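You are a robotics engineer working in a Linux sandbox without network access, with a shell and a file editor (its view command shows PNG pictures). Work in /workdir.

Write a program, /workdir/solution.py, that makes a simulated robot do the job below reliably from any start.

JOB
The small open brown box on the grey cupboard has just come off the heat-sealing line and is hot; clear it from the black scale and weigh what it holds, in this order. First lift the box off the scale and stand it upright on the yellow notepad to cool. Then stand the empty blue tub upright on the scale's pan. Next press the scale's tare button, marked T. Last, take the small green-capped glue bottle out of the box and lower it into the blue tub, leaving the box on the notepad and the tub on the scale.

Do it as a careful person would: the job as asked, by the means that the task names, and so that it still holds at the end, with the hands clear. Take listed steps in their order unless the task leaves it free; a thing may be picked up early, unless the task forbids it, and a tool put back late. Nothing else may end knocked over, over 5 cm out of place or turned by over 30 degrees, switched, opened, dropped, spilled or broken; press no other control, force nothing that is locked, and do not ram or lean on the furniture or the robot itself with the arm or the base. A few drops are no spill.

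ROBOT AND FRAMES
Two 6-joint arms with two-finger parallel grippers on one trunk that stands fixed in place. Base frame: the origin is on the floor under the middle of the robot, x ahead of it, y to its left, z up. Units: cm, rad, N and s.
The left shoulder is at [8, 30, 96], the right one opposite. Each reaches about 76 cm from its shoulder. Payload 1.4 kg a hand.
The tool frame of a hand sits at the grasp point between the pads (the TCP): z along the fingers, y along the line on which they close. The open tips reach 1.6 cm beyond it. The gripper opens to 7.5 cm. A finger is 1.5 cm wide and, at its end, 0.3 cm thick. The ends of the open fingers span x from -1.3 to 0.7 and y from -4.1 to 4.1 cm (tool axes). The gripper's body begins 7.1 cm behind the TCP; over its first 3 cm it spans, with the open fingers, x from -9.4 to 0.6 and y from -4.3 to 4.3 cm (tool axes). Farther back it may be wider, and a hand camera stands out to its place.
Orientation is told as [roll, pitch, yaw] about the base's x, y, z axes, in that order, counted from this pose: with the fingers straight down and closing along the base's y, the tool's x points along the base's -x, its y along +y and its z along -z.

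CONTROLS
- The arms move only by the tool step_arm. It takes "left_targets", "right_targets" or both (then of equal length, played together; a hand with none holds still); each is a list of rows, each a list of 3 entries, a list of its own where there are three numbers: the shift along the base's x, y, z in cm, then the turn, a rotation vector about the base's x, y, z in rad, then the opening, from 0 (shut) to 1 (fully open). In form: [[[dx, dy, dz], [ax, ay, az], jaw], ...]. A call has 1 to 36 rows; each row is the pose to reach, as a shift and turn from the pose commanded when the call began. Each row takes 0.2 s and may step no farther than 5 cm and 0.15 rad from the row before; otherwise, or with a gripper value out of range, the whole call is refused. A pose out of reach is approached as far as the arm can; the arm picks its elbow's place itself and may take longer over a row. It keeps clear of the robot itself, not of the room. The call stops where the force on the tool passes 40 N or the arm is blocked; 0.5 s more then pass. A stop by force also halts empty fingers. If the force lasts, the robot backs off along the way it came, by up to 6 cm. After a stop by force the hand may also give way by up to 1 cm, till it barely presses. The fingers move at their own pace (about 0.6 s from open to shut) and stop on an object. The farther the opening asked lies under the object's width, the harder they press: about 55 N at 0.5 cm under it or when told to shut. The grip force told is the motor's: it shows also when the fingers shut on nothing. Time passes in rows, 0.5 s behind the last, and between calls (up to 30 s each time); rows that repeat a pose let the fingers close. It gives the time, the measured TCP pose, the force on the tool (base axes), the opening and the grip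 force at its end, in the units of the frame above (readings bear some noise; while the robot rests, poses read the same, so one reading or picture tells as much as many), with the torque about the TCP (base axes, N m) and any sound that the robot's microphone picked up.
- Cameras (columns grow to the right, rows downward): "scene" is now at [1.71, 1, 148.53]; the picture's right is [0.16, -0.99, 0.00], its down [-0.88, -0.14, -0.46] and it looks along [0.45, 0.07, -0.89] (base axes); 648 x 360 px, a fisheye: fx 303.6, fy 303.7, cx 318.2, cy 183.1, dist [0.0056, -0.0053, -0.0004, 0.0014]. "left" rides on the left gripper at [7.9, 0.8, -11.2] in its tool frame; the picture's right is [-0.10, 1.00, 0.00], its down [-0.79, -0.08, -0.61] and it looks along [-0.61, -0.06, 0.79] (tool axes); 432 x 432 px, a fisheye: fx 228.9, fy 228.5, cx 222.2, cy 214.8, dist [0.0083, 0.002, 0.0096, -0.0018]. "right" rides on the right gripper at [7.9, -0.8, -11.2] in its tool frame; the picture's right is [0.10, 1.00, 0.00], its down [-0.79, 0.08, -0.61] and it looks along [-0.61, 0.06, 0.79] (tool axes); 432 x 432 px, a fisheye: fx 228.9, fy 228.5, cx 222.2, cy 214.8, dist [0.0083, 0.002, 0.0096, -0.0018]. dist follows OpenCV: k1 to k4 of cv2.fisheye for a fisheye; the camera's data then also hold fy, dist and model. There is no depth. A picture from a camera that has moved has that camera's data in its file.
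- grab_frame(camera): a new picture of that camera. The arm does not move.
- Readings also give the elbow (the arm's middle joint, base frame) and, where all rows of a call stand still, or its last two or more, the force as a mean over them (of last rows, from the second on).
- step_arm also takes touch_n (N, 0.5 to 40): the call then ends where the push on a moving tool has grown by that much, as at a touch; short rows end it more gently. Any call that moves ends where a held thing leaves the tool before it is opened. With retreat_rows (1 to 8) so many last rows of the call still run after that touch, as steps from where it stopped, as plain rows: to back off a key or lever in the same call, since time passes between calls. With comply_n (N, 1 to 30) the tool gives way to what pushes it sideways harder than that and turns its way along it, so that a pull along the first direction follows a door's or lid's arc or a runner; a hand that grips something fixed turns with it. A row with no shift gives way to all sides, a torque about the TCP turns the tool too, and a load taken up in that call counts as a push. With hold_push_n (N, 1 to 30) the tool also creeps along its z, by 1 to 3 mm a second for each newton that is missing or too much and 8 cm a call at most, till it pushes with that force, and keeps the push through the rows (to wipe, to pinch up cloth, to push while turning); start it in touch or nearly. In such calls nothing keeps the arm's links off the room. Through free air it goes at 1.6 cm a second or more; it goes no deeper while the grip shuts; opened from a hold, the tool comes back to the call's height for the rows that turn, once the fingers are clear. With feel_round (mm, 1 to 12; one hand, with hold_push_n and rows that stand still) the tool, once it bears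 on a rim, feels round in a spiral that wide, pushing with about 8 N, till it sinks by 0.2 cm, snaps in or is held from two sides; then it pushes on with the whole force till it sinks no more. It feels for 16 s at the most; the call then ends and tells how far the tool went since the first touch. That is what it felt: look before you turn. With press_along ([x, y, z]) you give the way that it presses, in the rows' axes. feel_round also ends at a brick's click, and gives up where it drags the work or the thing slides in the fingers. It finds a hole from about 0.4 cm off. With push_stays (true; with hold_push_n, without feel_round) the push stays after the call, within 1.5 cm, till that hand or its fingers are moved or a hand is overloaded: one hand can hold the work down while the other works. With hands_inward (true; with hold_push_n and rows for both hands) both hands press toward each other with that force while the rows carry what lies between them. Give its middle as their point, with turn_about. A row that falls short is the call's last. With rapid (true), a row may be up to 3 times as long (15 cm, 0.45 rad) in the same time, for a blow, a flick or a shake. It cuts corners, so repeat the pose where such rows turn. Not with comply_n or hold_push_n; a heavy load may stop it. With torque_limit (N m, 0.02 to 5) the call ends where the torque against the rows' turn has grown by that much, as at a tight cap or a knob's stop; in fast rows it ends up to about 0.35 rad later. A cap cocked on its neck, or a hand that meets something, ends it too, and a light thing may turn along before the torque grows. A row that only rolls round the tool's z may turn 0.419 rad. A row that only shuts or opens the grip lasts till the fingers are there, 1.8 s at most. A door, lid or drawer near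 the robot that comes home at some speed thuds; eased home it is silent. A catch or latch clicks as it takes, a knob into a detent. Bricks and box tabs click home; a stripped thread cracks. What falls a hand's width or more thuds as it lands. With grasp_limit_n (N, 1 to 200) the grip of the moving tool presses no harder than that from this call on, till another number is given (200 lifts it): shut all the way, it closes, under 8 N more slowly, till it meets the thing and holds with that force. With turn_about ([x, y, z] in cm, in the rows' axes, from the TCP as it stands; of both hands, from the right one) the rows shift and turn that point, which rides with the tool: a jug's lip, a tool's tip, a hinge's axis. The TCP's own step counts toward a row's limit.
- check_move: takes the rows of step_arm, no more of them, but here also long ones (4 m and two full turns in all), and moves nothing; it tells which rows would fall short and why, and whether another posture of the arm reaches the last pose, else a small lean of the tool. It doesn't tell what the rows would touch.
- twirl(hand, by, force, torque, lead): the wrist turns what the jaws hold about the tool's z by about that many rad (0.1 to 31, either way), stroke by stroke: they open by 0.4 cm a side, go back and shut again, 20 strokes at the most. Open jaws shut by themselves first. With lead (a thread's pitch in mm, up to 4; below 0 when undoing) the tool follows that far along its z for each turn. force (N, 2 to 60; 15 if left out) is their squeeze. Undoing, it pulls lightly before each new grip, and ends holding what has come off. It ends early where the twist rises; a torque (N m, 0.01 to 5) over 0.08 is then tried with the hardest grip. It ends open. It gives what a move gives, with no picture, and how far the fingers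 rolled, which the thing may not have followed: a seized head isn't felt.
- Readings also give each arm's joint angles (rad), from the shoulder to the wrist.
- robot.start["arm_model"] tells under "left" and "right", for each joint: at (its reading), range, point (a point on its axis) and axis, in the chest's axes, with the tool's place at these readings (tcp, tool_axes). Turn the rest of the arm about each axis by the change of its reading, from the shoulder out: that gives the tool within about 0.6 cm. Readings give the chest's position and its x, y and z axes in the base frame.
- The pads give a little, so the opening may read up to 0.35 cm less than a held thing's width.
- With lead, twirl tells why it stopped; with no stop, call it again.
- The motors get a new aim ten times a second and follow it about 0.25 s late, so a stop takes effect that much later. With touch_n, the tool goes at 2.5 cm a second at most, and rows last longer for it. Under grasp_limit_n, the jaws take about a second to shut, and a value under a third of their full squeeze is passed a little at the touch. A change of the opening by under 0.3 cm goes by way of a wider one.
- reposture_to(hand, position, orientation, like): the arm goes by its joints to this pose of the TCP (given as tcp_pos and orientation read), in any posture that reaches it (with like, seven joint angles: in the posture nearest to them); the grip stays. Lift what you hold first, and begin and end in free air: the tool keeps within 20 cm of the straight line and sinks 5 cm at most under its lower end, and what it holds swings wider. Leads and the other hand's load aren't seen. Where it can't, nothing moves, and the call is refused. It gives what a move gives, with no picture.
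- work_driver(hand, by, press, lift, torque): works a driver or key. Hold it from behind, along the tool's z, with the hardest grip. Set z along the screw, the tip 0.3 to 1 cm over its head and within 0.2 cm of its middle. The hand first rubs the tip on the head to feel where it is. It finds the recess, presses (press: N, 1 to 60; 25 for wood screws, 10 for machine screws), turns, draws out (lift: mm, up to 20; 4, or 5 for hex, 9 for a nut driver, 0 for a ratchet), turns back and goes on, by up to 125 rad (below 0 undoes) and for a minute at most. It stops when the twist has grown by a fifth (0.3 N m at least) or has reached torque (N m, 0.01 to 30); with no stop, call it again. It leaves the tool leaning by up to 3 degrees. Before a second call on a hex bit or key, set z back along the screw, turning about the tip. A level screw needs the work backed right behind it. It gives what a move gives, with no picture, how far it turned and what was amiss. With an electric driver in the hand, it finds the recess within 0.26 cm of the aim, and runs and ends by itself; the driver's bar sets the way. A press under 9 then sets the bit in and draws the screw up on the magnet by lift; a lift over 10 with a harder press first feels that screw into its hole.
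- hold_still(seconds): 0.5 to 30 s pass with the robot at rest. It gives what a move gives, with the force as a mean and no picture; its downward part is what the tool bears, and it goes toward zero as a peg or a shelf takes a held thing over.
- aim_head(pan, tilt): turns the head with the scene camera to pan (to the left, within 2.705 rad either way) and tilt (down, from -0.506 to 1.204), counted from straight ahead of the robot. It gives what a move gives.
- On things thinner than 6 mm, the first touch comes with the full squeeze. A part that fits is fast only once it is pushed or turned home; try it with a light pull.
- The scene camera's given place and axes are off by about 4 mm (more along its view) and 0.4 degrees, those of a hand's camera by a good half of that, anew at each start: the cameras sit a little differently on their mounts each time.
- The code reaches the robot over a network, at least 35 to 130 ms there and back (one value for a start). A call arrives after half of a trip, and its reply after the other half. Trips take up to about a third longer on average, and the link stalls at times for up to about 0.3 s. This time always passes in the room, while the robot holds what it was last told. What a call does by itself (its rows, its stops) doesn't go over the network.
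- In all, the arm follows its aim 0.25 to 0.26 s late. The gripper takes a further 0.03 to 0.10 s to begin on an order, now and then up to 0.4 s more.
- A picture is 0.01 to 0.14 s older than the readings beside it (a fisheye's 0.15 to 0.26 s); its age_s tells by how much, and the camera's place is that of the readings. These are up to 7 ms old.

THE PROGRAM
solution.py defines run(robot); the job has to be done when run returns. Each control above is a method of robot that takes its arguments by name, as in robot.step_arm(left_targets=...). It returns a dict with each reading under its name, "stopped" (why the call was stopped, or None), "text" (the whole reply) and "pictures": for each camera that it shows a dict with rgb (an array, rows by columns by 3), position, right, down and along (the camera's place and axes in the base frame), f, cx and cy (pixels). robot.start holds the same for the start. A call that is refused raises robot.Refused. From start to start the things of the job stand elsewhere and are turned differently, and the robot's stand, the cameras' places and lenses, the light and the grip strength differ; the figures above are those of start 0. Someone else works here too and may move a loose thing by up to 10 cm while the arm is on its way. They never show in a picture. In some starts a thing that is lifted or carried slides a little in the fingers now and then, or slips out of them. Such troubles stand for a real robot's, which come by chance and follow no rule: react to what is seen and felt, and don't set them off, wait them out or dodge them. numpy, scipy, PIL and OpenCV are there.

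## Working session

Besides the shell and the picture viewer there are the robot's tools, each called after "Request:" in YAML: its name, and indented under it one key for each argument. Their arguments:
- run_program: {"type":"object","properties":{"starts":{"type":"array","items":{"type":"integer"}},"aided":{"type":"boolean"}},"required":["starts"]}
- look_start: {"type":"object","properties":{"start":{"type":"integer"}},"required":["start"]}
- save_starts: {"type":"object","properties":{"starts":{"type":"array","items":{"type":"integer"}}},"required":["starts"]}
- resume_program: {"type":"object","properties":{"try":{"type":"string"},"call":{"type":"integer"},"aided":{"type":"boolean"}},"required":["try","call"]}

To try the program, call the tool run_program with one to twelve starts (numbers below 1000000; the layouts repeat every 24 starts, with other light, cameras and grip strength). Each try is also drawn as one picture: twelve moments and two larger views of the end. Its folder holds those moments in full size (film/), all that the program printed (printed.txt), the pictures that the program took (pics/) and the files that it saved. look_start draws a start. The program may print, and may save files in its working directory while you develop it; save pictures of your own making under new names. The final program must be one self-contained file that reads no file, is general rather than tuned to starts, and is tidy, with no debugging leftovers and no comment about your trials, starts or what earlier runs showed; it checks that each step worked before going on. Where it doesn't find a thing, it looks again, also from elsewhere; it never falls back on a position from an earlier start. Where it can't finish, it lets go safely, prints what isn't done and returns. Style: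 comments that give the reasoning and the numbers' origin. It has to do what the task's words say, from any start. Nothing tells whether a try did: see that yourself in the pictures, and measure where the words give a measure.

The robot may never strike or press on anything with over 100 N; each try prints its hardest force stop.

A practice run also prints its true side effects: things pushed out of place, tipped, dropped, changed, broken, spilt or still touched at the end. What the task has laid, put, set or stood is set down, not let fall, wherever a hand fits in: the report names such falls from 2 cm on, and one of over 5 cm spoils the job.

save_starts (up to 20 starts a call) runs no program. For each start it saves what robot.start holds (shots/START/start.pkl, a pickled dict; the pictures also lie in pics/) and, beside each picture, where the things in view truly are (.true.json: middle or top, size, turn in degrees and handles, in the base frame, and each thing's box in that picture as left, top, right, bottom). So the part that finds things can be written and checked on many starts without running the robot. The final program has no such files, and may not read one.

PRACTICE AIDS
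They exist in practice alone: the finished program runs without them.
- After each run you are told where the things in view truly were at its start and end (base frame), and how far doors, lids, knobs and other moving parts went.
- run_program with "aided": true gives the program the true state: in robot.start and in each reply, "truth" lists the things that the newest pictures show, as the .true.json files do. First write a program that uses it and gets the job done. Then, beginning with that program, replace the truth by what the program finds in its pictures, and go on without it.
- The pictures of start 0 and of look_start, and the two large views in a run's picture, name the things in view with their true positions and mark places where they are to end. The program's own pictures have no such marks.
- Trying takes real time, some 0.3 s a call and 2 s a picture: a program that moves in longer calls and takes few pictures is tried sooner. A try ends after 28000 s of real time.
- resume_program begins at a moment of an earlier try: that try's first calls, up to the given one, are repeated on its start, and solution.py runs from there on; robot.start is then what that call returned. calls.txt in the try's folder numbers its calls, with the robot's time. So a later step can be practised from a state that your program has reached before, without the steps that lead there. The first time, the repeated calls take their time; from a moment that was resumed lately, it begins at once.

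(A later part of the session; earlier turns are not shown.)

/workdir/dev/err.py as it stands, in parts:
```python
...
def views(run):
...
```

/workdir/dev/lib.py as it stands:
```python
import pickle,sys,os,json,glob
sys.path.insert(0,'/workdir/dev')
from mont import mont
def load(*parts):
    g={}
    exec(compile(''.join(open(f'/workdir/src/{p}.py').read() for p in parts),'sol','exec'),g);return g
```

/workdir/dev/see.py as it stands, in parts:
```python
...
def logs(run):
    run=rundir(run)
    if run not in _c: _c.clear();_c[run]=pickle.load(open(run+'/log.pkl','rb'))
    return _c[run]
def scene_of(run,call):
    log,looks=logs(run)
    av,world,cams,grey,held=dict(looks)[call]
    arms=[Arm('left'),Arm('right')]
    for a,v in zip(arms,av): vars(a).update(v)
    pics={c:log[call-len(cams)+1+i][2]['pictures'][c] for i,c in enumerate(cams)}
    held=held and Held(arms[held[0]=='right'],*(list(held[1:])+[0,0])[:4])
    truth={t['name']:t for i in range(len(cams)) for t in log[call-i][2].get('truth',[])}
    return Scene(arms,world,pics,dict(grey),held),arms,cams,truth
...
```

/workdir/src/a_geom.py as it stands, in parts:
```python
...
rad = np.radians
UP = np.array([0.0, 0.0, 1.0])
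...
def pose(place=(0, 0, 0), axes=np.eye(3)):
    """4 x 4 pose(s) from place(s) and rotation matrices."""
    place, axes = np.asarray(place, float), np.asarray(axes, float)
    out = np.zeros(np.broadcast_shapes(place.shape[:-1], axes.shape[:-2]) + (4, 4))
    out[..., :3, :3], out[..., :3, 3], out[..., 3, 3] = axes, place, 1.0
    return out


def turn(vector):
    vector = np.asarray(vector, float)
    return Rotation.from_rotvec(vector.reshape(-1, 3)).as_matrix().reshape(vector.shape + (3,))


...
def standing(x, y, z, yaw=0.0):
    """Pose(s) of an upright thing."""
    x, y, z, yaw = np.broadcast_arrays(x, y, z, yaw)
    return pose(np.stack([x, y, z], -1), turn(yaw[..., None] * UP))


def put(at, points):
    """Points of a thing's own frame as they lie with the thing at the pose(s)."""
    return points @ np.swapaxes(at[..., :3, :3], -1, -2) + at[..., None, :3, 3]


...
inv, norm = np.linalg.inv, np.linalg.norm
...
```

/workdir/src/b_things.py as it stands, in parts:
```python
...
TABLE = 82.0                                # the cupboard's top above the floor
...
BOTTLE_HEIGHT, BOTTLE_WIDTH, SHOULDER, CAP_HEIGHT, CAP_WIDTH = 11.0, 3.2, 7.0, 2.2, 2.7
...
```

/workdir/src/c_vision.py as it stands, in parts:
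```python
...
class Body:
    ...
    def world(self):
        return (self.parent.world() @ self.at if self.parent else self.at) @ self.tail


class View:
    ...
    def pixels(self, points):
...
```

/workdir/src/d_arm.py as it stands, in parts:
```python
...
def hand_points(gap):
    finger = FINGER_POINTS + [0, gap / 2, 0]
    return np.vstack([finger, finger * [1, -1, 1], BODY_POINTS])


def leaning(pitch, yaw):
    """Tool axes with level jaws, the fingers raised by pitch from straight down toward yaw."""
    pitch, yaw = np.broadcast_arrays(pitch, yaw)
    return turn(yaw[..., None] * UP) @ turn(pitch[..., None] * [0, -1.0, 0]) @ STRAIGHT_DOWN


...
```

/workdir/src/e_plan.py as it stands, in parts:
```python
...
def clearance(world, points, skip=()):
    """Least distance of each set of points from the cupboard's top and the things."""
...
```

```bash
cd /workdir/dev && export OMP_NUM_THREADS=1 && cat win.py tru.py; grep -n '' ../runs/019_start319/trace.txt | sed -n 1,22p | cut -c1-230;  grep -n '' ../runs/019_start323/trace.txt | sed -n 1,24p | cut -c1-230
```

```text
from see import *
# win.py RUN side lo hi
log,looks=logs(sys.argv[1]);side=sys.argv[2];lo,hi=int(sys.argv[3]),int(sys.argv[4]);name={'box':'small open box','tub':'blue tub','bottle':'lid'}[sys.argv[5]]
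arm=Arm(side);arm.note(log[0][2]);cmd=arm.read.copy()
for i,(n,a,r) in enumerate(log):
    if n=='grab_frame':continue
    arm.note(r);mv=side+'_targets' in a
    if mv: t=a[side+'_targets'][-1];cmd=nudged(cmd,np.r_[t[0],t[1]])
    c=change_between(cmd,arm.read);T={t['name']:t for t in r.get('truth',[])}.get(name)
    if lo<=i<=hi: print(i,'%.1f'%r['t'],'n%d'%len(a[side+'_targets']) if mv else n[:4],np.round(t[0],1) if mv else '','tcp',arm.read[:3,3].round(1),'off',c[:3].round(1),np.degrees(c[3:]).round(1),'q',np.delete(r[side+'_joint angles'],2).round(2),T and (T['centre'],T.get('tilt',0)),r['stopped'] or '')
from see import *
# tru.py RUN lo hi : true box/bottle/tub per call, when it changes
log,looks=logs(sys.argv[1]);lo,hi=int(sys.argv[2]),int(sys.argv[3]);names=sys.argv[4:] or ['box','bottle'];last=None
N={'box':['small open box'],'bottle':['glue bottle','lid'],'tub':['blue tub']}
for i,(n,a,r) in enumerate(log[:hi+1]):
    if i<lo or n!='step_arm': continue
    T={t['name']:t for t in r.get('truth',[])};side='left' if 'left_targets' in a else 'right';rows=a[side+'_targets']
    out=[]
    for k in names:
        t=next((T[q] for q in N[k] if q in T),None)
        out.append('%s %s y%d t%d'%(t['name'][:3],t['centre'],t.get('yaw',0),t.get('tilt',0)) if t else '-')
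    if out!=last: print(i,'n%d'%len(rows),np.round(rows[-1][0],1),'%.0f'%np.degrees(norm(rows[-1][1])),'g%.2f'%r[side+'_finger_gap'],*out,r.get('heard') or '')
    last=out
1:#7 - pad[115:99](0.8 0.5 0.0)
2:#12 l dh0.0/0.0 lag[-0.1  0.1  0.1]
3:#19 r dh0.0/0.0 lag[-0.  -0.   0.3]
4:#26 l dh0.2/1.0 lag[0.1 0.1 0.2]
5:PLAN box left > [ 61.6 -15.   82.8] gap 2.9 pitch 68 yaw 0 grip [-1.5 -4.  11.6] span 41.9/48.9 price 11.5
6:#31 l dh0.1/0.2 box[0:0,138:99](-0.0 0.0 0.0) lag[-0.1 -0.   0.7] off[-3.03 -0.11  4.81]/1
7:#36 l dh0.2/0.2 box[0:0,177:98](0.0 0.0 0.0) lag[-0.2 -0.   0.2] off[-1.94 -0.08  2.1 ]/0
8:#42 l dh0.0/0.2 box[0:0,212:98](0.0 0.0 0.0) lag[-0.4 -0.   0.1] off[-0.02 -0.01 -0.02]/1
9:#48 l dh0.1/0.2 box[0:0,206:99](0.1 0.0 0.1 tilt1) bot?[0:0,0:0](-0.5 2.2 0.7 tilt28) lag[-0.3  0.  -1.9] off[0.21 0.03 0.28]/2 HELD z84.96 lean1.2 gap0.20 slid0.1/1
10:#56 l dh0.6/0.5 box[33:100,198:97](0.3 -0.1 -0.2 tilt1) bot?[0:0,0:0](1.9 1.4 0.4 tilt26) lag[-0.2  0.3 -0.1] off[ 0.28 -0.02  0.5 ]/1 HELD z84.92 lean0.6 gap0.20 slid0.2/1
11:#60 l dh0.1/0.2 box[36:97,198:97](0.3 -0.1 -0.2 tilt2) bot?[0:0,0:0](2.0 1.4 0.3 tilt26) lag[-0.   0.3 -0.5] off[ 0.25 -0.06  0.52]/1 HELD z83.49 lean1.0 gap0.20 slid0.0/0
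12:   lower 0.06 lag -0.71
13:   lower 0.20 lag -0.19
14:   lower -0.06 lag -0.06
15:   lower -0.20 lag 0.17
16:   lower -0.21 lag 0.50
17:   lower -0.19 lag 0.91
18:#75 - box[50:100](-0.1 -0.0 -0.0) bot![14:7](2.1 0.8 0.6 tilt29)
19:#80 l dh0.7/1.0 box[50:100,0:0](-0.1 -0.0 -0.0) bot![15:6,0:0](2.1 0.8 0.7 tilt29) lag[-0.   0.1  0.5] off[-5.7  50.85  4.53]/51
20:PLAN tub left > [65.2 13.1 83.8] gap 3.8 pitch 60 yaw -15 grip [-6.1 -0.5  7.8] span 48.5/46.8 price 9.7
21:#84 l dh0.1/0.3 tub[22:100,217:98](-0.3 0.0 -0.0) bot![15:6,0:0](2.1 0.8 0.7 tilt29) lag[-0.3  0.2  0.3] off[-3.03  0.19  4.44]/1
22:#89 l dh0.1/0.1 tub[16:100,236:95](-0.3 0.0 -0.0) bot![15:6,0:0](2.1 0.8 0.7 tilt29) lag[-0.3  0.2  0.3] off[-1.8   0.25  3.02]/0
1:#7 - pad[100:84](0.8 0.5 0.0) tub[52:100](-0.1 0.7 -0.0)
2:#12 l dh0.0/0.0 lag[-0.2  0.2  0.1]
3:#19 r dh0.0/0.1 lag[ 0.  -0.1  0.2]
4:#26 l dh0.8/0.1 lag[-0.1  0.1  0.3]
5:PLAN box left > [68.4 -2.2 82.8] gap 2.9 pitch 68 yaw 0 grip [-1.5  4.  11.6] span 40.1/49.2 price 26.5
6:#31 l dh0.3/0.1 box[8:100,93:97](-0.0 0.1 0.0) lag[-0.1 -0.   0.7] off[-3.27 -0.21  4.89]/1
7:#37 l dh0.2/0.1 box[7:100,106:97](-0.0 0.2 0.0) lag[-0.5 -0.2  0.1] off[-2.03 -0.24  2.55]/0
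8:#44 l dh0.2/0.1 box[6:100,120:95](-0.1 0.2 0.0) lag[-0.5 -0.1  0.1] off[-0.06 -0.08 -0.09]/1
9:#50 l dh0.1/0.2 box[18:100,121:96](-0.2 0.1 0.1 tilt2) lag[-0.4 -0.  -1.8] off[-0.01 -0.07 -0.13]/1 HELD z85.51 lean2.2 gap0.21 slid0.1/0
10:#57 l dh0.6/0.3 box[28:85,123:98](0.1 0.0 0.2 tilt1) bot?[0:0,0:0](-0.1 -2.2 0.7 tilt26) lag[-0.3  0.3  0.2] off[-0.01 -0.05 -0.05]/1 HELD z85.28 lean0.8 gap0.22 slid0.1/1
11:#62 l dh0.3/0.2 box[29:100,122:99](-0.1 0.0 0.2) bot?[0:0,0:0](-0.2 -2.2 0.7 tilt26) lag[-0.2  0.2 -0.8] off[-0.01 -0.04 -0.06]/1 HELD z83.48 lean0.5 gap0.22 slid0.0/0
12:   lower 0.85 lag -0.24
13:   lower 0.48 lag -0.21
14:   lower 0.66 lag 0.32
15:   lower 0.25 lag 0.32
16:   lower 0.35 lag 0.77
17:   lower 0.35 lag 1.16
18:#79 - box[58:91](0.3 -0.1 -0.0)
19:#84 r dh1.0/1.1 box[35:91,95:97](0.3 -0.1 -0.0) bot?[12:75,19:21](-0.9 0.2 0.7 tilt28) lag[-0.1 -0.3  0.3] off[ -5.51 -10.31   7.96]/12
20:PLAN box right > [ 72.2 -12.3  82.8] gap 2.9 pitch 68 yaw -6 grip [ 0.5 -4.  10.8] span 48.1/47.7 price 11.4
21:#89 r dh0.3/0.4 box[19:100,142:69](0.3 -0.1 0.0) bot?[0:0,0:0](-0.9 0.2 0.7 tilt28) lag[ 0.  -0.1  0.9] off[-3.04  0.24  5.08]/1
22:#94 r dh0.3/0.8 box[25:88,119:92](0.3 -0.1 0.0) bot?[0:0,0:0](-0.9 0.2 0.7 tilt28) lag[-0.1  0.2  0.6] off[-2.24  0.48  3.21]/2
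23:#102 r dh0.1/0.4 box[31:87,95:94](0.3 -0.2 -0.0) bot?[4:50,0:0](-0.9 0.2 0.7 tilt28) lag[-0.2  0.   0.5] off[ 0.22 -0.15 -0.01]/0
24:#108 r dh0.3/0.3 box[30:86,106:96](0.3 -0.2 0.0 tilt2) bot?[0:0,0:0](-1.3 0.2 0.8 tilt29) lag[-0.2 -0.  -1.1] off[ 0.18  0.23 -0.02]/1 HELD z84.72 lean1.6 gap0.19 slid0.4/0
```

```bash
cd /workdir/dev && export OMP_NUM_THREADS=1 && python3 tru.py 319 36 56; python3 win.py 319 left 40 48 box;  python3 tru.py 323 42 58; python3 win.py 323 left 44 57 box
```

```text
37 n3 [ 0.6  0.  -0.7] 0 g2.86 sma [64.8, 12.6, 89.9] y0 t0 lid [64.8, 12.6, 94.0] y0 t0 
43 n7 [0 0 0] 0 g0.20 sma [64.8, 12.6, 89.9] y0 t0 lid [64.8, 12.5, 94.0] y0 t0 
44 n7 [ 0. -0.  2.] 0 g0.42 sma [64.7, 12.3, 90.1] y1 t3 lid [64.7, 12.5, 94.2] y1 t3 
45 n6 [ 0.  -0.1  1.4] 0 g0.20 sma [64.7, 12.6, 91.0] y0 t1 lid [65.1, 10.4, 94.5] y-9 t28 
49 n3 [-0.  0. -0.] 1 g0.20 sma [64.7, 12.5, 91.1] y0 t1 lid [65.1, 10.3, 94.5] y-9 t28 
50 n5 [0.  0.1 2.9] 0 g0.20 sma [64.8, 12.5, 93.9] y0 t1 lid [65.2, 10.4, 97.4] y-9 t28 
51 n24 [-6.3 -9.5  1. ] 33 g0.20 sma [60.5, 2.2, 94.9] y-32 t2 lid [59.8, 0.3, 98.4] y-41 t26 
52 n24 [-6.3 -9.5  1. ] 33 g0.20 sma [55.4, -9.2, 97.3] y-65 t2 lid [53.7, -10.4, 100.8] y-74 t25 
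53 n18 [ 5.8 -5.8 -6.1] 1 g0.20 sma [61.0, -15.2, 91.2] y-66 t1 lid [59.3, -16.5, 94.7] y-75 t26 
40 75.5 hold  tcp [63.6  8.8 95.4] off [-0.4 -0.   0.1] [-0.   0.4  0.1] q [ 0.45  0.65  1.48 -0.14  1.97  0.18] ([64.8, 12.6, 89.9], 0) 
43 78.8 n7 [0 0 0] tcp [63.8  8.7 95.6] off [-0.3 -0.1  0.3] [-0.1 -0.   0.3] q [ 0.45  0.66  1.48 -0.14  1.97  0.18] ([64.8, 12.6, 89.9], 0) 
44 80.7 n7 [ 0. -0.  2.] tcp [63.7  8.8 96.2] off [-0.3  0.  -1.2] [ 0.5  1.2 -0.2] q [ 0.44  0.65  1.44 -0.08  1.97  0.18] ([64.7, 12.3, 90.1], 3) 
45 82.5 n6 [ 0.  -0.1  1.4] tcp [63.8  8.8 96.9] off [-0.3  0.  -1.9] [ 0.9  1.9 -0.2] q [ 0.44  0.65  1.4  -0.03  1.97  0.18] ([64.7, 12.6, 91.0], 1) 
46 83.6 hold  tcp [63.8  8.8 96.9] off [-0.3  0.  -1.9] [ 0.9  1.9 -0.2] q [ 0.44  0.65  1.4  -0.03  1.97  0.18] ([64.7, 12.6, 91.0], 1) 
45 n7 [0 0 0] 0 g0.18 sma [64.8, 14.7, 89.9] y0 t0 glu [64.8, 14.7, 89.4] y0 t0 
46 n8 [ 0. -0.  2.] 1 g0.21 sma [64.7, 14.8, 90.1] y0 t2 glu [64.7, 14.8, 89.6] y0 t2 
47 n6 [-0.  -0.1  1.7] 0 g0.21 sma [64.6, 14.8, 91.5] y0 t2 glu [64.6, 14.8, 91.0] y0 t2 
51 n5 [ 0. -0. -0.] 1 g0.21 sma [64.9, 14.7, 91.9] y-1 t1 lid [65.0, 14.7, 96.0] y-1 t1 
52 n3 [-0.1 -0.1  1.2] 0 g0.21 sma [64.6, 14.8, 92.6] y-1 t1 lid [64.7, 14.8, 96.6] y-1 t1 
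53 n23 [  2.4 -17.    0.7] 6 g0.22 sma [66.8, -2.2, 94.8] y-7 t1 lid [67.0, -0.1, 98.4] y-8 t26 
54 n6 [ 0.8 -0.6 -4.2] 0 g0.22 sma [67.5, -2.8, 91.2] y-7 t1 lid [67.7, -0.7, 94.8] y-8 t26 
58 n6 [ 0.4 -0.1 -0. ] 0 g0.22 sma [68.0, -3.1, 90.7] y-7 t1 lid [68.2, -1.0, 94.3] y-8 t26 
45 83.0 n7 [0 0 0] tcp [64.2 18.9 93.8] off [-0.5 -0.2  0.1] [-0.1  0.5 -0. ] q [ 0.23  0.58  1.62 -0.16  1.76  0.14] ([64.8, 14.7, 89.9], 0) 
46 85.2 n8 [ 0. -0.  2.] tcp [64.2 19.1 94.1] off [-0.4 -0.  -1.6] [0.4 1.6 0.1] q [ 0.23  0.59  1.57 -0.09  1.76  0.14] ([64.7, 14.8, 90.1], 2) 
47 87.0 n6 [-0.  -0.1  1.7] tcp [64.2 18.9 95.5] off [-0.4 -0.  -1.9] [ 0.5  2.  -0. ] q [ 0.23  0.57  1.53 -0.03  1.76  0.14] ([64.6, 14.8, 91.5], 2) 
48 88.1 hold  tcp [64.2 18.9 95.6] off [-0.4 -0.  -1.8] [ 0.5  2.  -0. ] q [ 0.23  0.57  1.53 -0.03  1.76  0.14] ([64.7, 14.8, 91.5], 2) 
51 90.5 n5 [ 0. -0. -0.] tcp [64.4 19.  95.9] off [-0.3  0.  -1.5] [0.7 2.3 0.1] q [ 0.23  0.57  1.54 -0.05  1.76  0.14] ([64.9, 14.7, 91.9], 1) 
52 91.8 n3 [-0.1 -0.1  1.2] tcp [64.1 18.9 96.6] off [-0.4  0.  -2. ] [ 0.8  2.5 -0. ] q [ 0.23  0.55  1.53 -0.02  1.76  0.14] ([64.6, 14.8, 92.6], 1) 
53 97.0 n23 [  2.4 -17.    0.7] tcp [66.8  2.1 99. ] off [-0.1  0.2 -0.3] [ 0.6  0.8 -0.2] q [0.5  0.91 0.85 0.3  1.91 0.21] ([66.8, -2.2, 94.8], 1) 
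54 98.8 n6 [ 0.8 -0.6 -4.2] tcp [67.4  1.6 95.3] off [-0.3  0.3  0.2] [ 0.7  0.9 -0.1] q [0.5  0.96 0.9  0.2  1.91 0.21] ([67.5, -2.8, 91.2], 1) 
55 99.9 hold  tcp [67.4  1.5 95.3] off [-0.3  0.3  0.2] [ 0.6  0.9 -0.2] q [0.5  0.96 0.9  0.2  1.91 0.21] ([67.5, -2.8, 91.2], 1) 
```

```bash
cd /workdir/dev && export OMP_NUM_THREADS=1 && cat > gaps.py <<'EOF'
from see import *
# gaps.py RUNS : gap/force while the box is held, and the bottle's state in the box's frame at the end
for d in sorted(sum([glob.glob('/workdir/runs/%s_start*'%r) for r in sys.argv[1:]],[])):
    log,looks=pickle.load(open(d+'/log.pkl','rb'));G=[];F=[];odd=[];state=None;first=None
    for i,(nm,a,r) in enumerate(log):
        if nm!='step_arm' or 'truth' not in r: continue
        side='left' if 'left_targets' in a else 'right';rows=a[side+'_targets'];T={t['name']:t for t in r['truth']}
        b=T.get('small open box');g=T.get('lid');gap=r[side+'_finger_gap']
        if b and rows[-1][2]==0 and .08<gap<1 and norm(np.array(r[side+'_tcp_pos'])-b['centre'])<11:
            G.append(gap);F.append(r[side+'_finger_force'])
            if abs(gap-.2)>.045 or abs(F[-1]-np.median(F))>4: odd.append('%d:%.2f/%.0f'%(i,gap,F[-1]))
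        if b and g and g.get('tilt',0)>18 and b.get('tilt',0)<4:
            p=turn([0,0,-rad(b['yaw'])])@(np.array(g['centre'])-b['centre'])+[0,0,6.1]
            if abs(p[0])<6.5 and abs(p[1])<4 and p[2]<10.2:
                state='%s t%d'%(p.round(1),g['tilt']);first=first or '%d %s'%(i,state)
    print(os.path.basename(d),'gap %.2f F %.0f'%(np.median(G),np.median(F)) if G else '',*odd[:8],'| TOPPLE %s -> %s'%(first,state) if state else '')
EOF
python3 gaps.py 012 013 014 019 2>&1 | cut -c1-220
```

```text
012_start1 gap 0.20 F 59 
012_start10 gap 0.19 F 51 
012_start13 gap 0.19 F 50 
012_start15 gap 0.20 F 52 
012_start18 gap 0.21 F 52 
012_start2 gap 0.23 F 59 
012_start23 gap 0.21 F 55 
012_start3 gap 0.20 F 58 
012_start4 gap 0.17 F 53 
012_start5 gap 0.21 F 52 
012_start6 gap 0.20 F 56 
012_start9 gap 0.22 F 56 
013_start103 gap 0.19 F 52 
013_start104 gap 0.22 F 58 
013_start106 gap 0.21 F 51 | TOPPLE 51 [4.6 2.1 8.7] t39 -> [4.5 2.1 8.7] t39
013_start107 gap 0.21 F 50 | TOPPLE 51 [1.  2.1 9.6] t27 -> [3.5 2.2 9.4] t29
013_start108 gap 0.21 F 54 
013_start110 gap 0.21 F 60 
013_start112 gap 0.20 F 50 
013_start113 gap 0.20 F 54 
013_start115 gap 0.21 F 54 
013_start116 gap 0.20 F 50 
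013_start117 gap 0.21 F 52 
013_start118 gap 0.21 F 59 
014_start106 gap 0.22 F 51 
014_start107 gap 0.22 F 50 
014_start108 gap 0.21 F 54 | TOPPLE 56 [4.4 2.2 9.5] t28 -> [4.6 2.3 9.2] t32
014_start201 gap 0.17 F 56 
014_start203 gap 0.23 F 50 
014_start206 gap 0.20 F 60 
014_start208 gap 0.19 F 50 
014_start211 gap 0.18 F 54 
014_start212 gap 0.21 F 50 
014_start213 gap 0.20 F 52 
014_start214 gap 0.19 F 59 
014_start215 gap 0.18 F 55 
019_start312 gap 0.19 F 55 
019_start313 gap 0.21 F 59 
019_start314 gap 0.21 F 59 
019_start315  
019_start319 gap 0.20 F 52 44:0.42/0 | TOPPLE 45 [ 0.4 -2.2  9.6] t28 -> [ 0.  -2.1  9.5] t29
019_start320 gap 0.19 F 58 
019_start323 gap 0.19 F 50 | TOPPLE 53 [-0.1  2.1  9.7] t26 -> [-0.   2.1  9.5] t29
019_start324 gap 0.20 F 54 
019_start325 gap 0.19 F 50 
019_start329 gap 0.19 F 54 
019_start330 gap 0.16 F 52 
019_start335 gap 0.23 F 55 
```

```bash
cd /workdir/dev && export OMP_NUM_THREADS=1 && grep PLAN ../runs/014_start215/trace.txt ../runs/013_start106/trace.txt ../runs/013_start107/trace.txt | cut -c1-170; grep '^#' ../runs/019_start323/trace.txt | sed -n '14,16p;26,32p' | cut -c1-150; cat > t4.py <<'EOF'
from see import *
ims=[]
def pic(run,call,cam):
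    log,looks=logs(run)
    for i in (call,call-1):
        if cam in log[i][2].get('pictures',{}): return log[i][2]['pictures'][cam]['rgb']
for s,c,cam in (('319',75,'scene'),('323',79,'scene'),('323',137,'scene'),('319',159,'right'),('323',224,'right'),('323',229,'right')):
    sc,arms,cams,T=scene_of(s,c);cam=cam if cam in cams else cams[-1];v=sc.views[cams.index(cam)]
    px=v.pixels(put(sc.bodies['box'].world(),np.array([[0,0,10.]])))[0].astype(int);r=36 if cam=='scene' else 72
    im=np.pad(v.rgb,((100,100),(100,100),(0,0)))[100+px[1]-r:100+px[1]+r,100+px[0]-r:100+px[0]+r]
    im=cv2.resize((255*(im[:,:,::-1]/255)**.7).astype(np.uint8),(432,432),interpolation=cv2.INTER_CUBIC)
    im=im if cam=='scene' else im[::-1,::-1].copy()
    cv2.putText(im,'%s %d %s'%(s,c,cam),(5,20),0,.6,(0,255,255),2);ims.append(im)
cv2.imwrite('z.png',np.vstack([np.hstack(ims[i:i+3]) for i in range(0,len(ims),3)]))
EOF
python3 t4.py
```

```text
../runs/014_start215/trace.txt:PLAN box left > [61.3  1.8 82. ] gap 2.9 pitch 48 yaw 0 grip [-2.5  4.  10.4] span 44.0/45.0 price 19.3
../runs/014_start215/trace.txt:PLAN box right > [ 65.4 -21.   82.8] gap 2.9 pitch 52 yaw 79 grip [-6.4  0.5 10.4] span 47.0/42.7 price 8.4
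../runs/014_start215/trace.txt:PLAN tub left > [65.1 17.2 83.8] gap 3.8 pitch 48 yaw 39 grip [-6.   0.5  6.8] span 46.3/44.6 price 8.0
../runs/014_start215/trace.txt:PLAN tub left > [65.1 17.2 83.8] gap 3.8 pitch 60 yaw 40 grip [-6.1  0.5  7.8] span 49.1/40.2 price 10.1
../runs/014_start215/trace.txt:PLAN tub left > [65.1 17.2 83.8] gap 3.8 pitch 48 yaw 9 grip [-6.   0.5  6.8] span 47.4/44.9 price 7.9
../runs/013_start106/trace.txt:PLAN box left > [65.7 -4.5 82.8] gap 2.9 pitch 68 yaw 2 grip [-1.5  4.  11.6] span 40.7/48.6 price 22.4
../runs/013_start106/trace.txt:PLAN box right > [ 70.3 -12.5  82.8] gap 2.9 pitch 64 yaw -5 grip [ 0.5 -4.  10.2] span 45.4/46.5 price 11.4
../runs/013_start107/trace.txt:PLAN box left > [67.9 -3.2 82.8] gap 2.9 pitch 68 yaw 1 grip [-1.5  4.  11.6] span 40.2/49.5 price 26.9
../runs/013_start107/trace.txt:PLAN box right > [ 70.6 -13.   82.8] gap 2.9 pitch 69 yaw -7 grip [ 0.5 -4.  10.8] span 47.6/46.8 price 14.8
#94 r dh0.3/0.8 box[25:88,119:92](0.3 -0.1 0.0) bot?[0:0,0:0](-0.9 0.2 0.7 tilt28) lag[-0.1  0.2  0.6] off[-2.24  0.48  3.21]/2
#102 r dh0.1/0.4 box[31:87,95:94](0.3 -0.2 -0.0) bot?[4:50,0:0](-0.9 0.2 0.7 tilt28) lag[-0.2  0.   0.5] off[ 0.22 -0.15 -0.01]/0
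#108 r dh0.3/0.3 box[30:86,106:96](0.3 -0.2 0.0 tilt2) bot?[0:0,0:0](-1.3 0.2 0.8 tilt29) lag[-0.2 -0.  -1.1] off[ 0.18  0.23 -0.02]/1 HELD z84.72 lea
#177 l dh0.0/0.0 tub[0:0,157:95](-0.7 0.5 -0.1 tilt2) bot[9:100,0:0](-0.8 -0.0 0.7 tilt29) lag[-0.4  0.1 -0.1] off[0.21 0.06 0.19]/1 HELD z85.26 lean1
#193 - tub[57:100](-0.1 0.1 0.0)
#198 l dh1.3/0.7 tub[0:0,56:100](-0.0 0.1 0.0) bot?[7:85,0:0](-0.8 0.2 0.7 tilt29) lag[-0.   0.2  0.4] off[-11.96 -11.28   1.76]/43
#202 l dh0.2/0.2 tub[0:0,36:97](-0.0 0.0 0.0) bot?[7:85,0:0](-0.8 0.2 0.7 tilt29) lag[-0.1 -0.2  0.7] off[ -9.69 -10.48  -2.45]/43
#207 l dh0.1/0.6 tub?[0:0,4:100](0.0 0.0 0.0) bot?[6:100,0:0](-0.8 0.2 0.7 tilt29) lag[ 0.1 -0.3  0.8] off[ -9.54 -10.08  -4.75]/43
#215 l dh0.3/0.6 tub[0:0,43:100](0.1 -0.0 0.0) bot?[6:100,0:0](-0.8 0.2 0.7 tilt29) lag[ 0.2 -0.1 -0.9] off[-12.17 -10.35   1.77]/45
#219 - tub[57:100](-0.1 0.1 0.0)
```

View /workdir/dev/z.png

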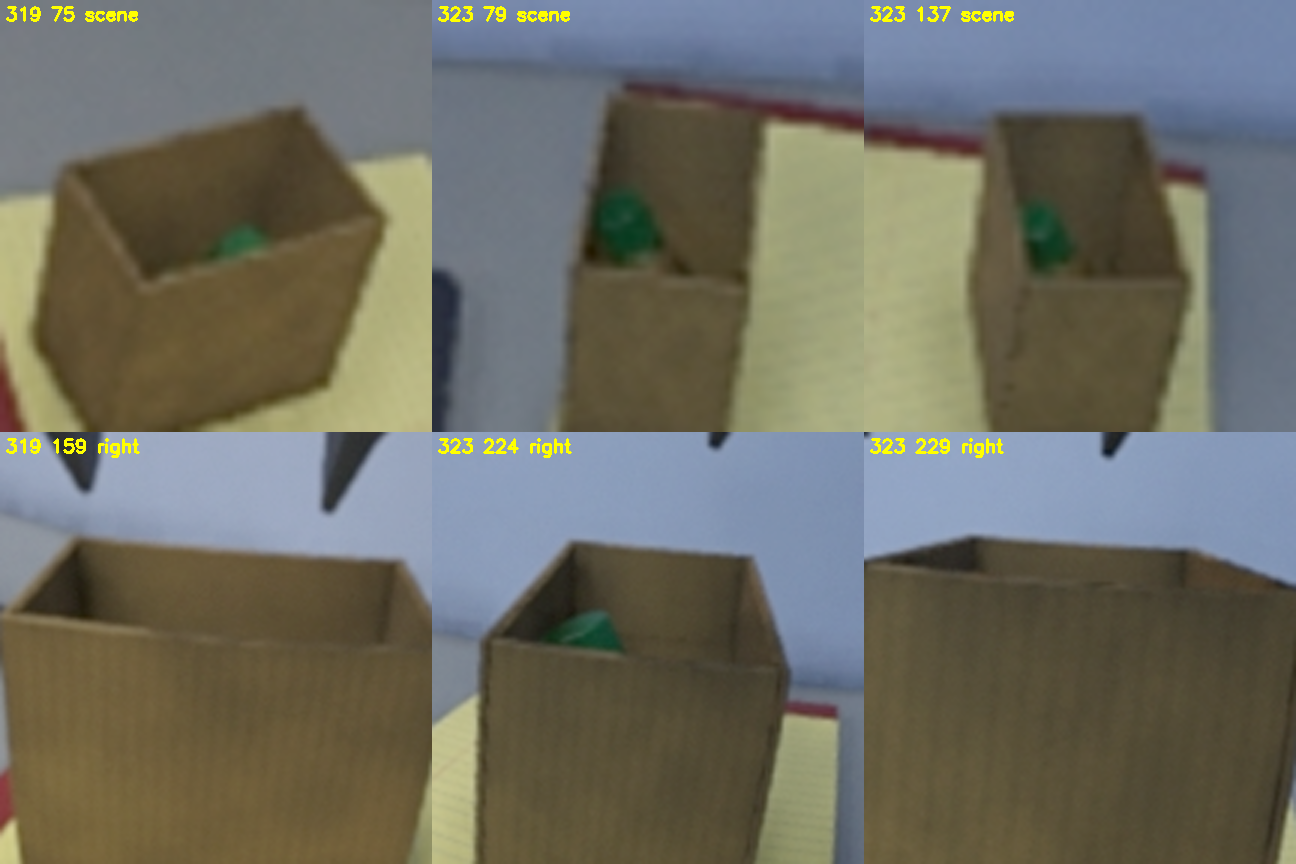

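```bash
cd /workdir/dev && export OMP_NUM_THREADS=1 && cat > t5.py <<'EOF'
from see import *
LEANING=pose([-2.53,0,0.91],turn([0,rad(28),0]))
box=standing(0,0,TABLE,np.pi/2)
leans=list(itertools.product(range(40,101,3),range(-70,71,10)))
axes=leaning(*rad(leans).T)
for x in (0,1.5,2.5,3,3.5,4,4.5):
    b=box@standing(x,0,0,-np.pi/2)@LEANING;w={'box':box,'bottle':b};print('x',x)
    for bite in (2.1,1.9,1.6,1.3,1.05):
        grips=pose(UP*(BOTTLE_HEIGHT-bite)-axes@[0.7,0,1.45-bite/2],axes);out=[]
        for gap in (3.4,4.2,5):
            room=clearance(w,put(b@grips,hand_points(gap)),('bottle',));t=b@grips;p=np.degrees(np.arccos(-t[:,2,2]))
            ok=room>.15
            if ok.any():
                k=np.argmax(np.where(ok,p,0));out.append('g%.1f n%d flattest p%.0f rel%s room %.2f'%(gap,ok.sum(),p[k],leans[k],room[k]))
            else: k=np.argmax(np.where(p>40,room,-9));out.append('g%.1f none (%.2f %s)'%(gap,room[k],leans[k]))
        print('   bite',bite,' | '.join(out))
EOF
python3 t5.py
```

```text
x 0
   bite 2.1 g3.4 n6 flattest p54 rel(82, 0) room 0.43 | g4.2 n6 flattest p54 rel(82, 0) room 0.43 | g5.0 n6 flattest p54 rel(82, 0) room 0.43
   bite 1.9 g3.4 n9 flattest p57 rel(85, -10) room 0.16 | g4.2 n7 flattest p57 rel(85, 0) room 0.33 | g5.0 n7 flattest p57 rel(85, 0) room 0.33
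   bite 1.6 g3.4 n9 flattest p60 rel(88, -10) room 0.19 | g4.2 n7 flattest p60 rel(88, 0) room 0.25 | g5.0 n7 flattest p60 rel(88, 0) room 0.25
   bite 1.3 g3.4 n12 flattest p63 rel(91, -10) room 0.20 | g4.2 n10 flattest p63 rel(91, -10) room 0.16 | g5.0 n8 flattest p63 rel(91, 0) room 0.24
   bite 1.05 g3.4 n13 flattest p66 rel(94, 0) room 0.18 | g4.2 n11 flattest p66 rel(94, 0) room 0.18 | g5.0 n9 flattest p66 rel(94, 0) room 0.18
x 1.5
   bite 2.1 g3.4 n6 flattest p54 rel(82, 0) room 0.43 | g4.2 n6 flattest p54 rel(82, 0) room 0.20 | g5.0 n1 flattest p39 rel(67, 0) room 0.19
   bite 1.9 g3.4 n8 flattest p57 rel(85, 10) room 0.16 | g4.2 n7 flattest p57 rel(85, 0) room 0.20 | g5.0 n3 flattest p45 rel(73, 0) room 0.20
   bite 1.6 g3.4 n8 flattest p60 rel(88, 10) room 0.19 | g4.2 n7 flattest p60 rel(88, 0) room 0.20 | g5.0 n4 flattest p51 rel(79, 0) room 0.19
   bite 1.3 g3.4 n10 flattest p63 rel(91, 10) room 0.20 | g4.2 n9 flattest p63 rel(91, 10) room 0.16 | g5.0 n5 flattest p54 rel(82, 0) room 0.25
   bite 1.05 g3.4 n11 flattest p66 rel(94, 0) room 0.18 | g4.2 n10 flattest p66 rel(94, 0) room 0.18 | g5.0 n7 flattest p60 rel(88, 0) room 0.17
x 2.5
   bite 2.1 g3.4 none (0.15 (82, 10)) | g4.2 none (0.09 (82, 10)) | g5.0 none (0.00 (79, 10))
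   bite 1.9 g3.4 n2 flattest p57 rel(85, 10) room 0.16 | g4.2 none (0.10 (85, 10)) | g5.0 none (0.01 (82, 10))
   bite 1.6 g3.4 n3 flattest p60 rel(88, 10) room 0.19 | g4.2 none (0.12 (88, 10)) | g5.0 none (0.03 (85, 10))
   bite 1.3 g3.4 n6 flattest p63 rel(91, 10) room 0.20 | g4.2 n1 flattest p63 rel(91, 10) room 0.16 | g5.0 none (0.09 (91, 10))
   bite 1.05 g3.4 n8 flattest p63 rel(91, 10) room 0.21 | g4.2 n1 flattest p63 rel(91, 10) room 0.15 | g5.0 none (0.10 (55, -70))
x 3
   bite 2.1 g3.4 none (0.15 (82, 10)) | g4.2 none (-0.03 (70, 40)) | g5.0 none (-0.04 (67, 30))
   bite 1.9 g3.4 n1 flattest p57 rel(85, 10) room 0.16 | g4.2 none (0.00 (76, 10)) | g5.0 none (-0.03 (64, 40))
   bite 1.6 g3.4 n1 flattest p60 rel(88, 10) room 0.19 | g4.2 none (0.02 (79, 10)) | g5.0 none (-0.04 (52, 60))
   bite 1.3 g3.4 n2 flattest p63 rel(91, 10) room 0.20 | g4.2 none (0.07 (85, 10)) | g5.0 none (-0.02 (55, -70))
   bite 1.05 g3.4 n2 flattest p63 rel(91, 10) room 0.21 | g4.2 none (0.10 (88, 10)) | g5.0 none (0.10 (55, -70))
x 3.5
   bite 2.1 g3.4 none (-0.03 (67, 40)) | g4.2 none (-0.06 (64, -40)) | g5.0 none (-0.05 (85, 10))
   bite 1.9 g3.4 none (-0.03 (55, 50)) | g4.2 none (-0.06 (82, 50)) | g5.0 none (-0.05 (61, 70))
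   bite 1.6 g3.4 none (0.00 (73, 10)) | g4.2 none (-0.04 (70, 50)) | g5.0 none (-0.04 (52, 60))
   bite 1.3 g3.4 none (0.05 (79, 10)) | g4.2 none (-0.02 (64, 30)) | g5.0 none (-0.02 (55, -70))
   bite 1.05 g3.4 none (0.07 (82, 10)) | g4.2 none (-0.03 (67, 40)) | g5.0 none (0.10 (55, -70))
x 4
   bite 2.1 g3.4 none (-0.05 (64, -50)) | g4.2 none (-0.06 (100, 10)) | g5.0 none (0.00 (70, 0))
   bite 1.9 g3.4 none (-0.06 (88, 20)) | g4.2 none (-0.04 (100, 10)) | g5.0 none (0.00 (70, 0))
   bite 1.6 g3.4 none (-0.04 (91, 20)) | g4.2 none (-0.02 (88, 10)) | g5.0 none (0.00 (70, 0))
   bite 1.3 g3.4 none (-0.05 (91, 20)) | g4.2 none (-0.01 (88, 10)) | g5.0 none (0.00 (70, 0))
   bite 1.05 g3.4 none (-0.01 (94, 20)) | g4.2 none (-0.04 (88, 10)) | g5.0 none (0.10 (55, -70))
x 4.5
   bite 2.1 g3.4 none (-0.00 (70, 0)) | g4.2 none (0.10 (70, 0)) | g5.0 n14 flattest p54 rel(82, -10) room 0.24
   bite 1.9 g3.4 none (-0.00 (70, 0)) | g4.2 none (0.10 (70, 0)) | g5.0 n16 flattest p57 rel(85, -10) room 0.26
   bite 1.6 g3.4 none (-0.00 (70, 0)) | g4.2 none (0.10 (70, 0)) | g5.0 n17 flattest p60 rel(88, -10) room 0.23
   bite 1.3 g3.4 none (-0.00 (70, 0)) | g4.2 none (0.10 (70, 0)) | g5.0 n19 flattest p63 rel(91, -10) room 0.25
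   bite 1.05 g3.4 none (-0.00 (70, 0)) | g4.2 none (0.10 (70, 0)) | g5.0 n23 flattest p68 rel(94, -20) room 0.15
```

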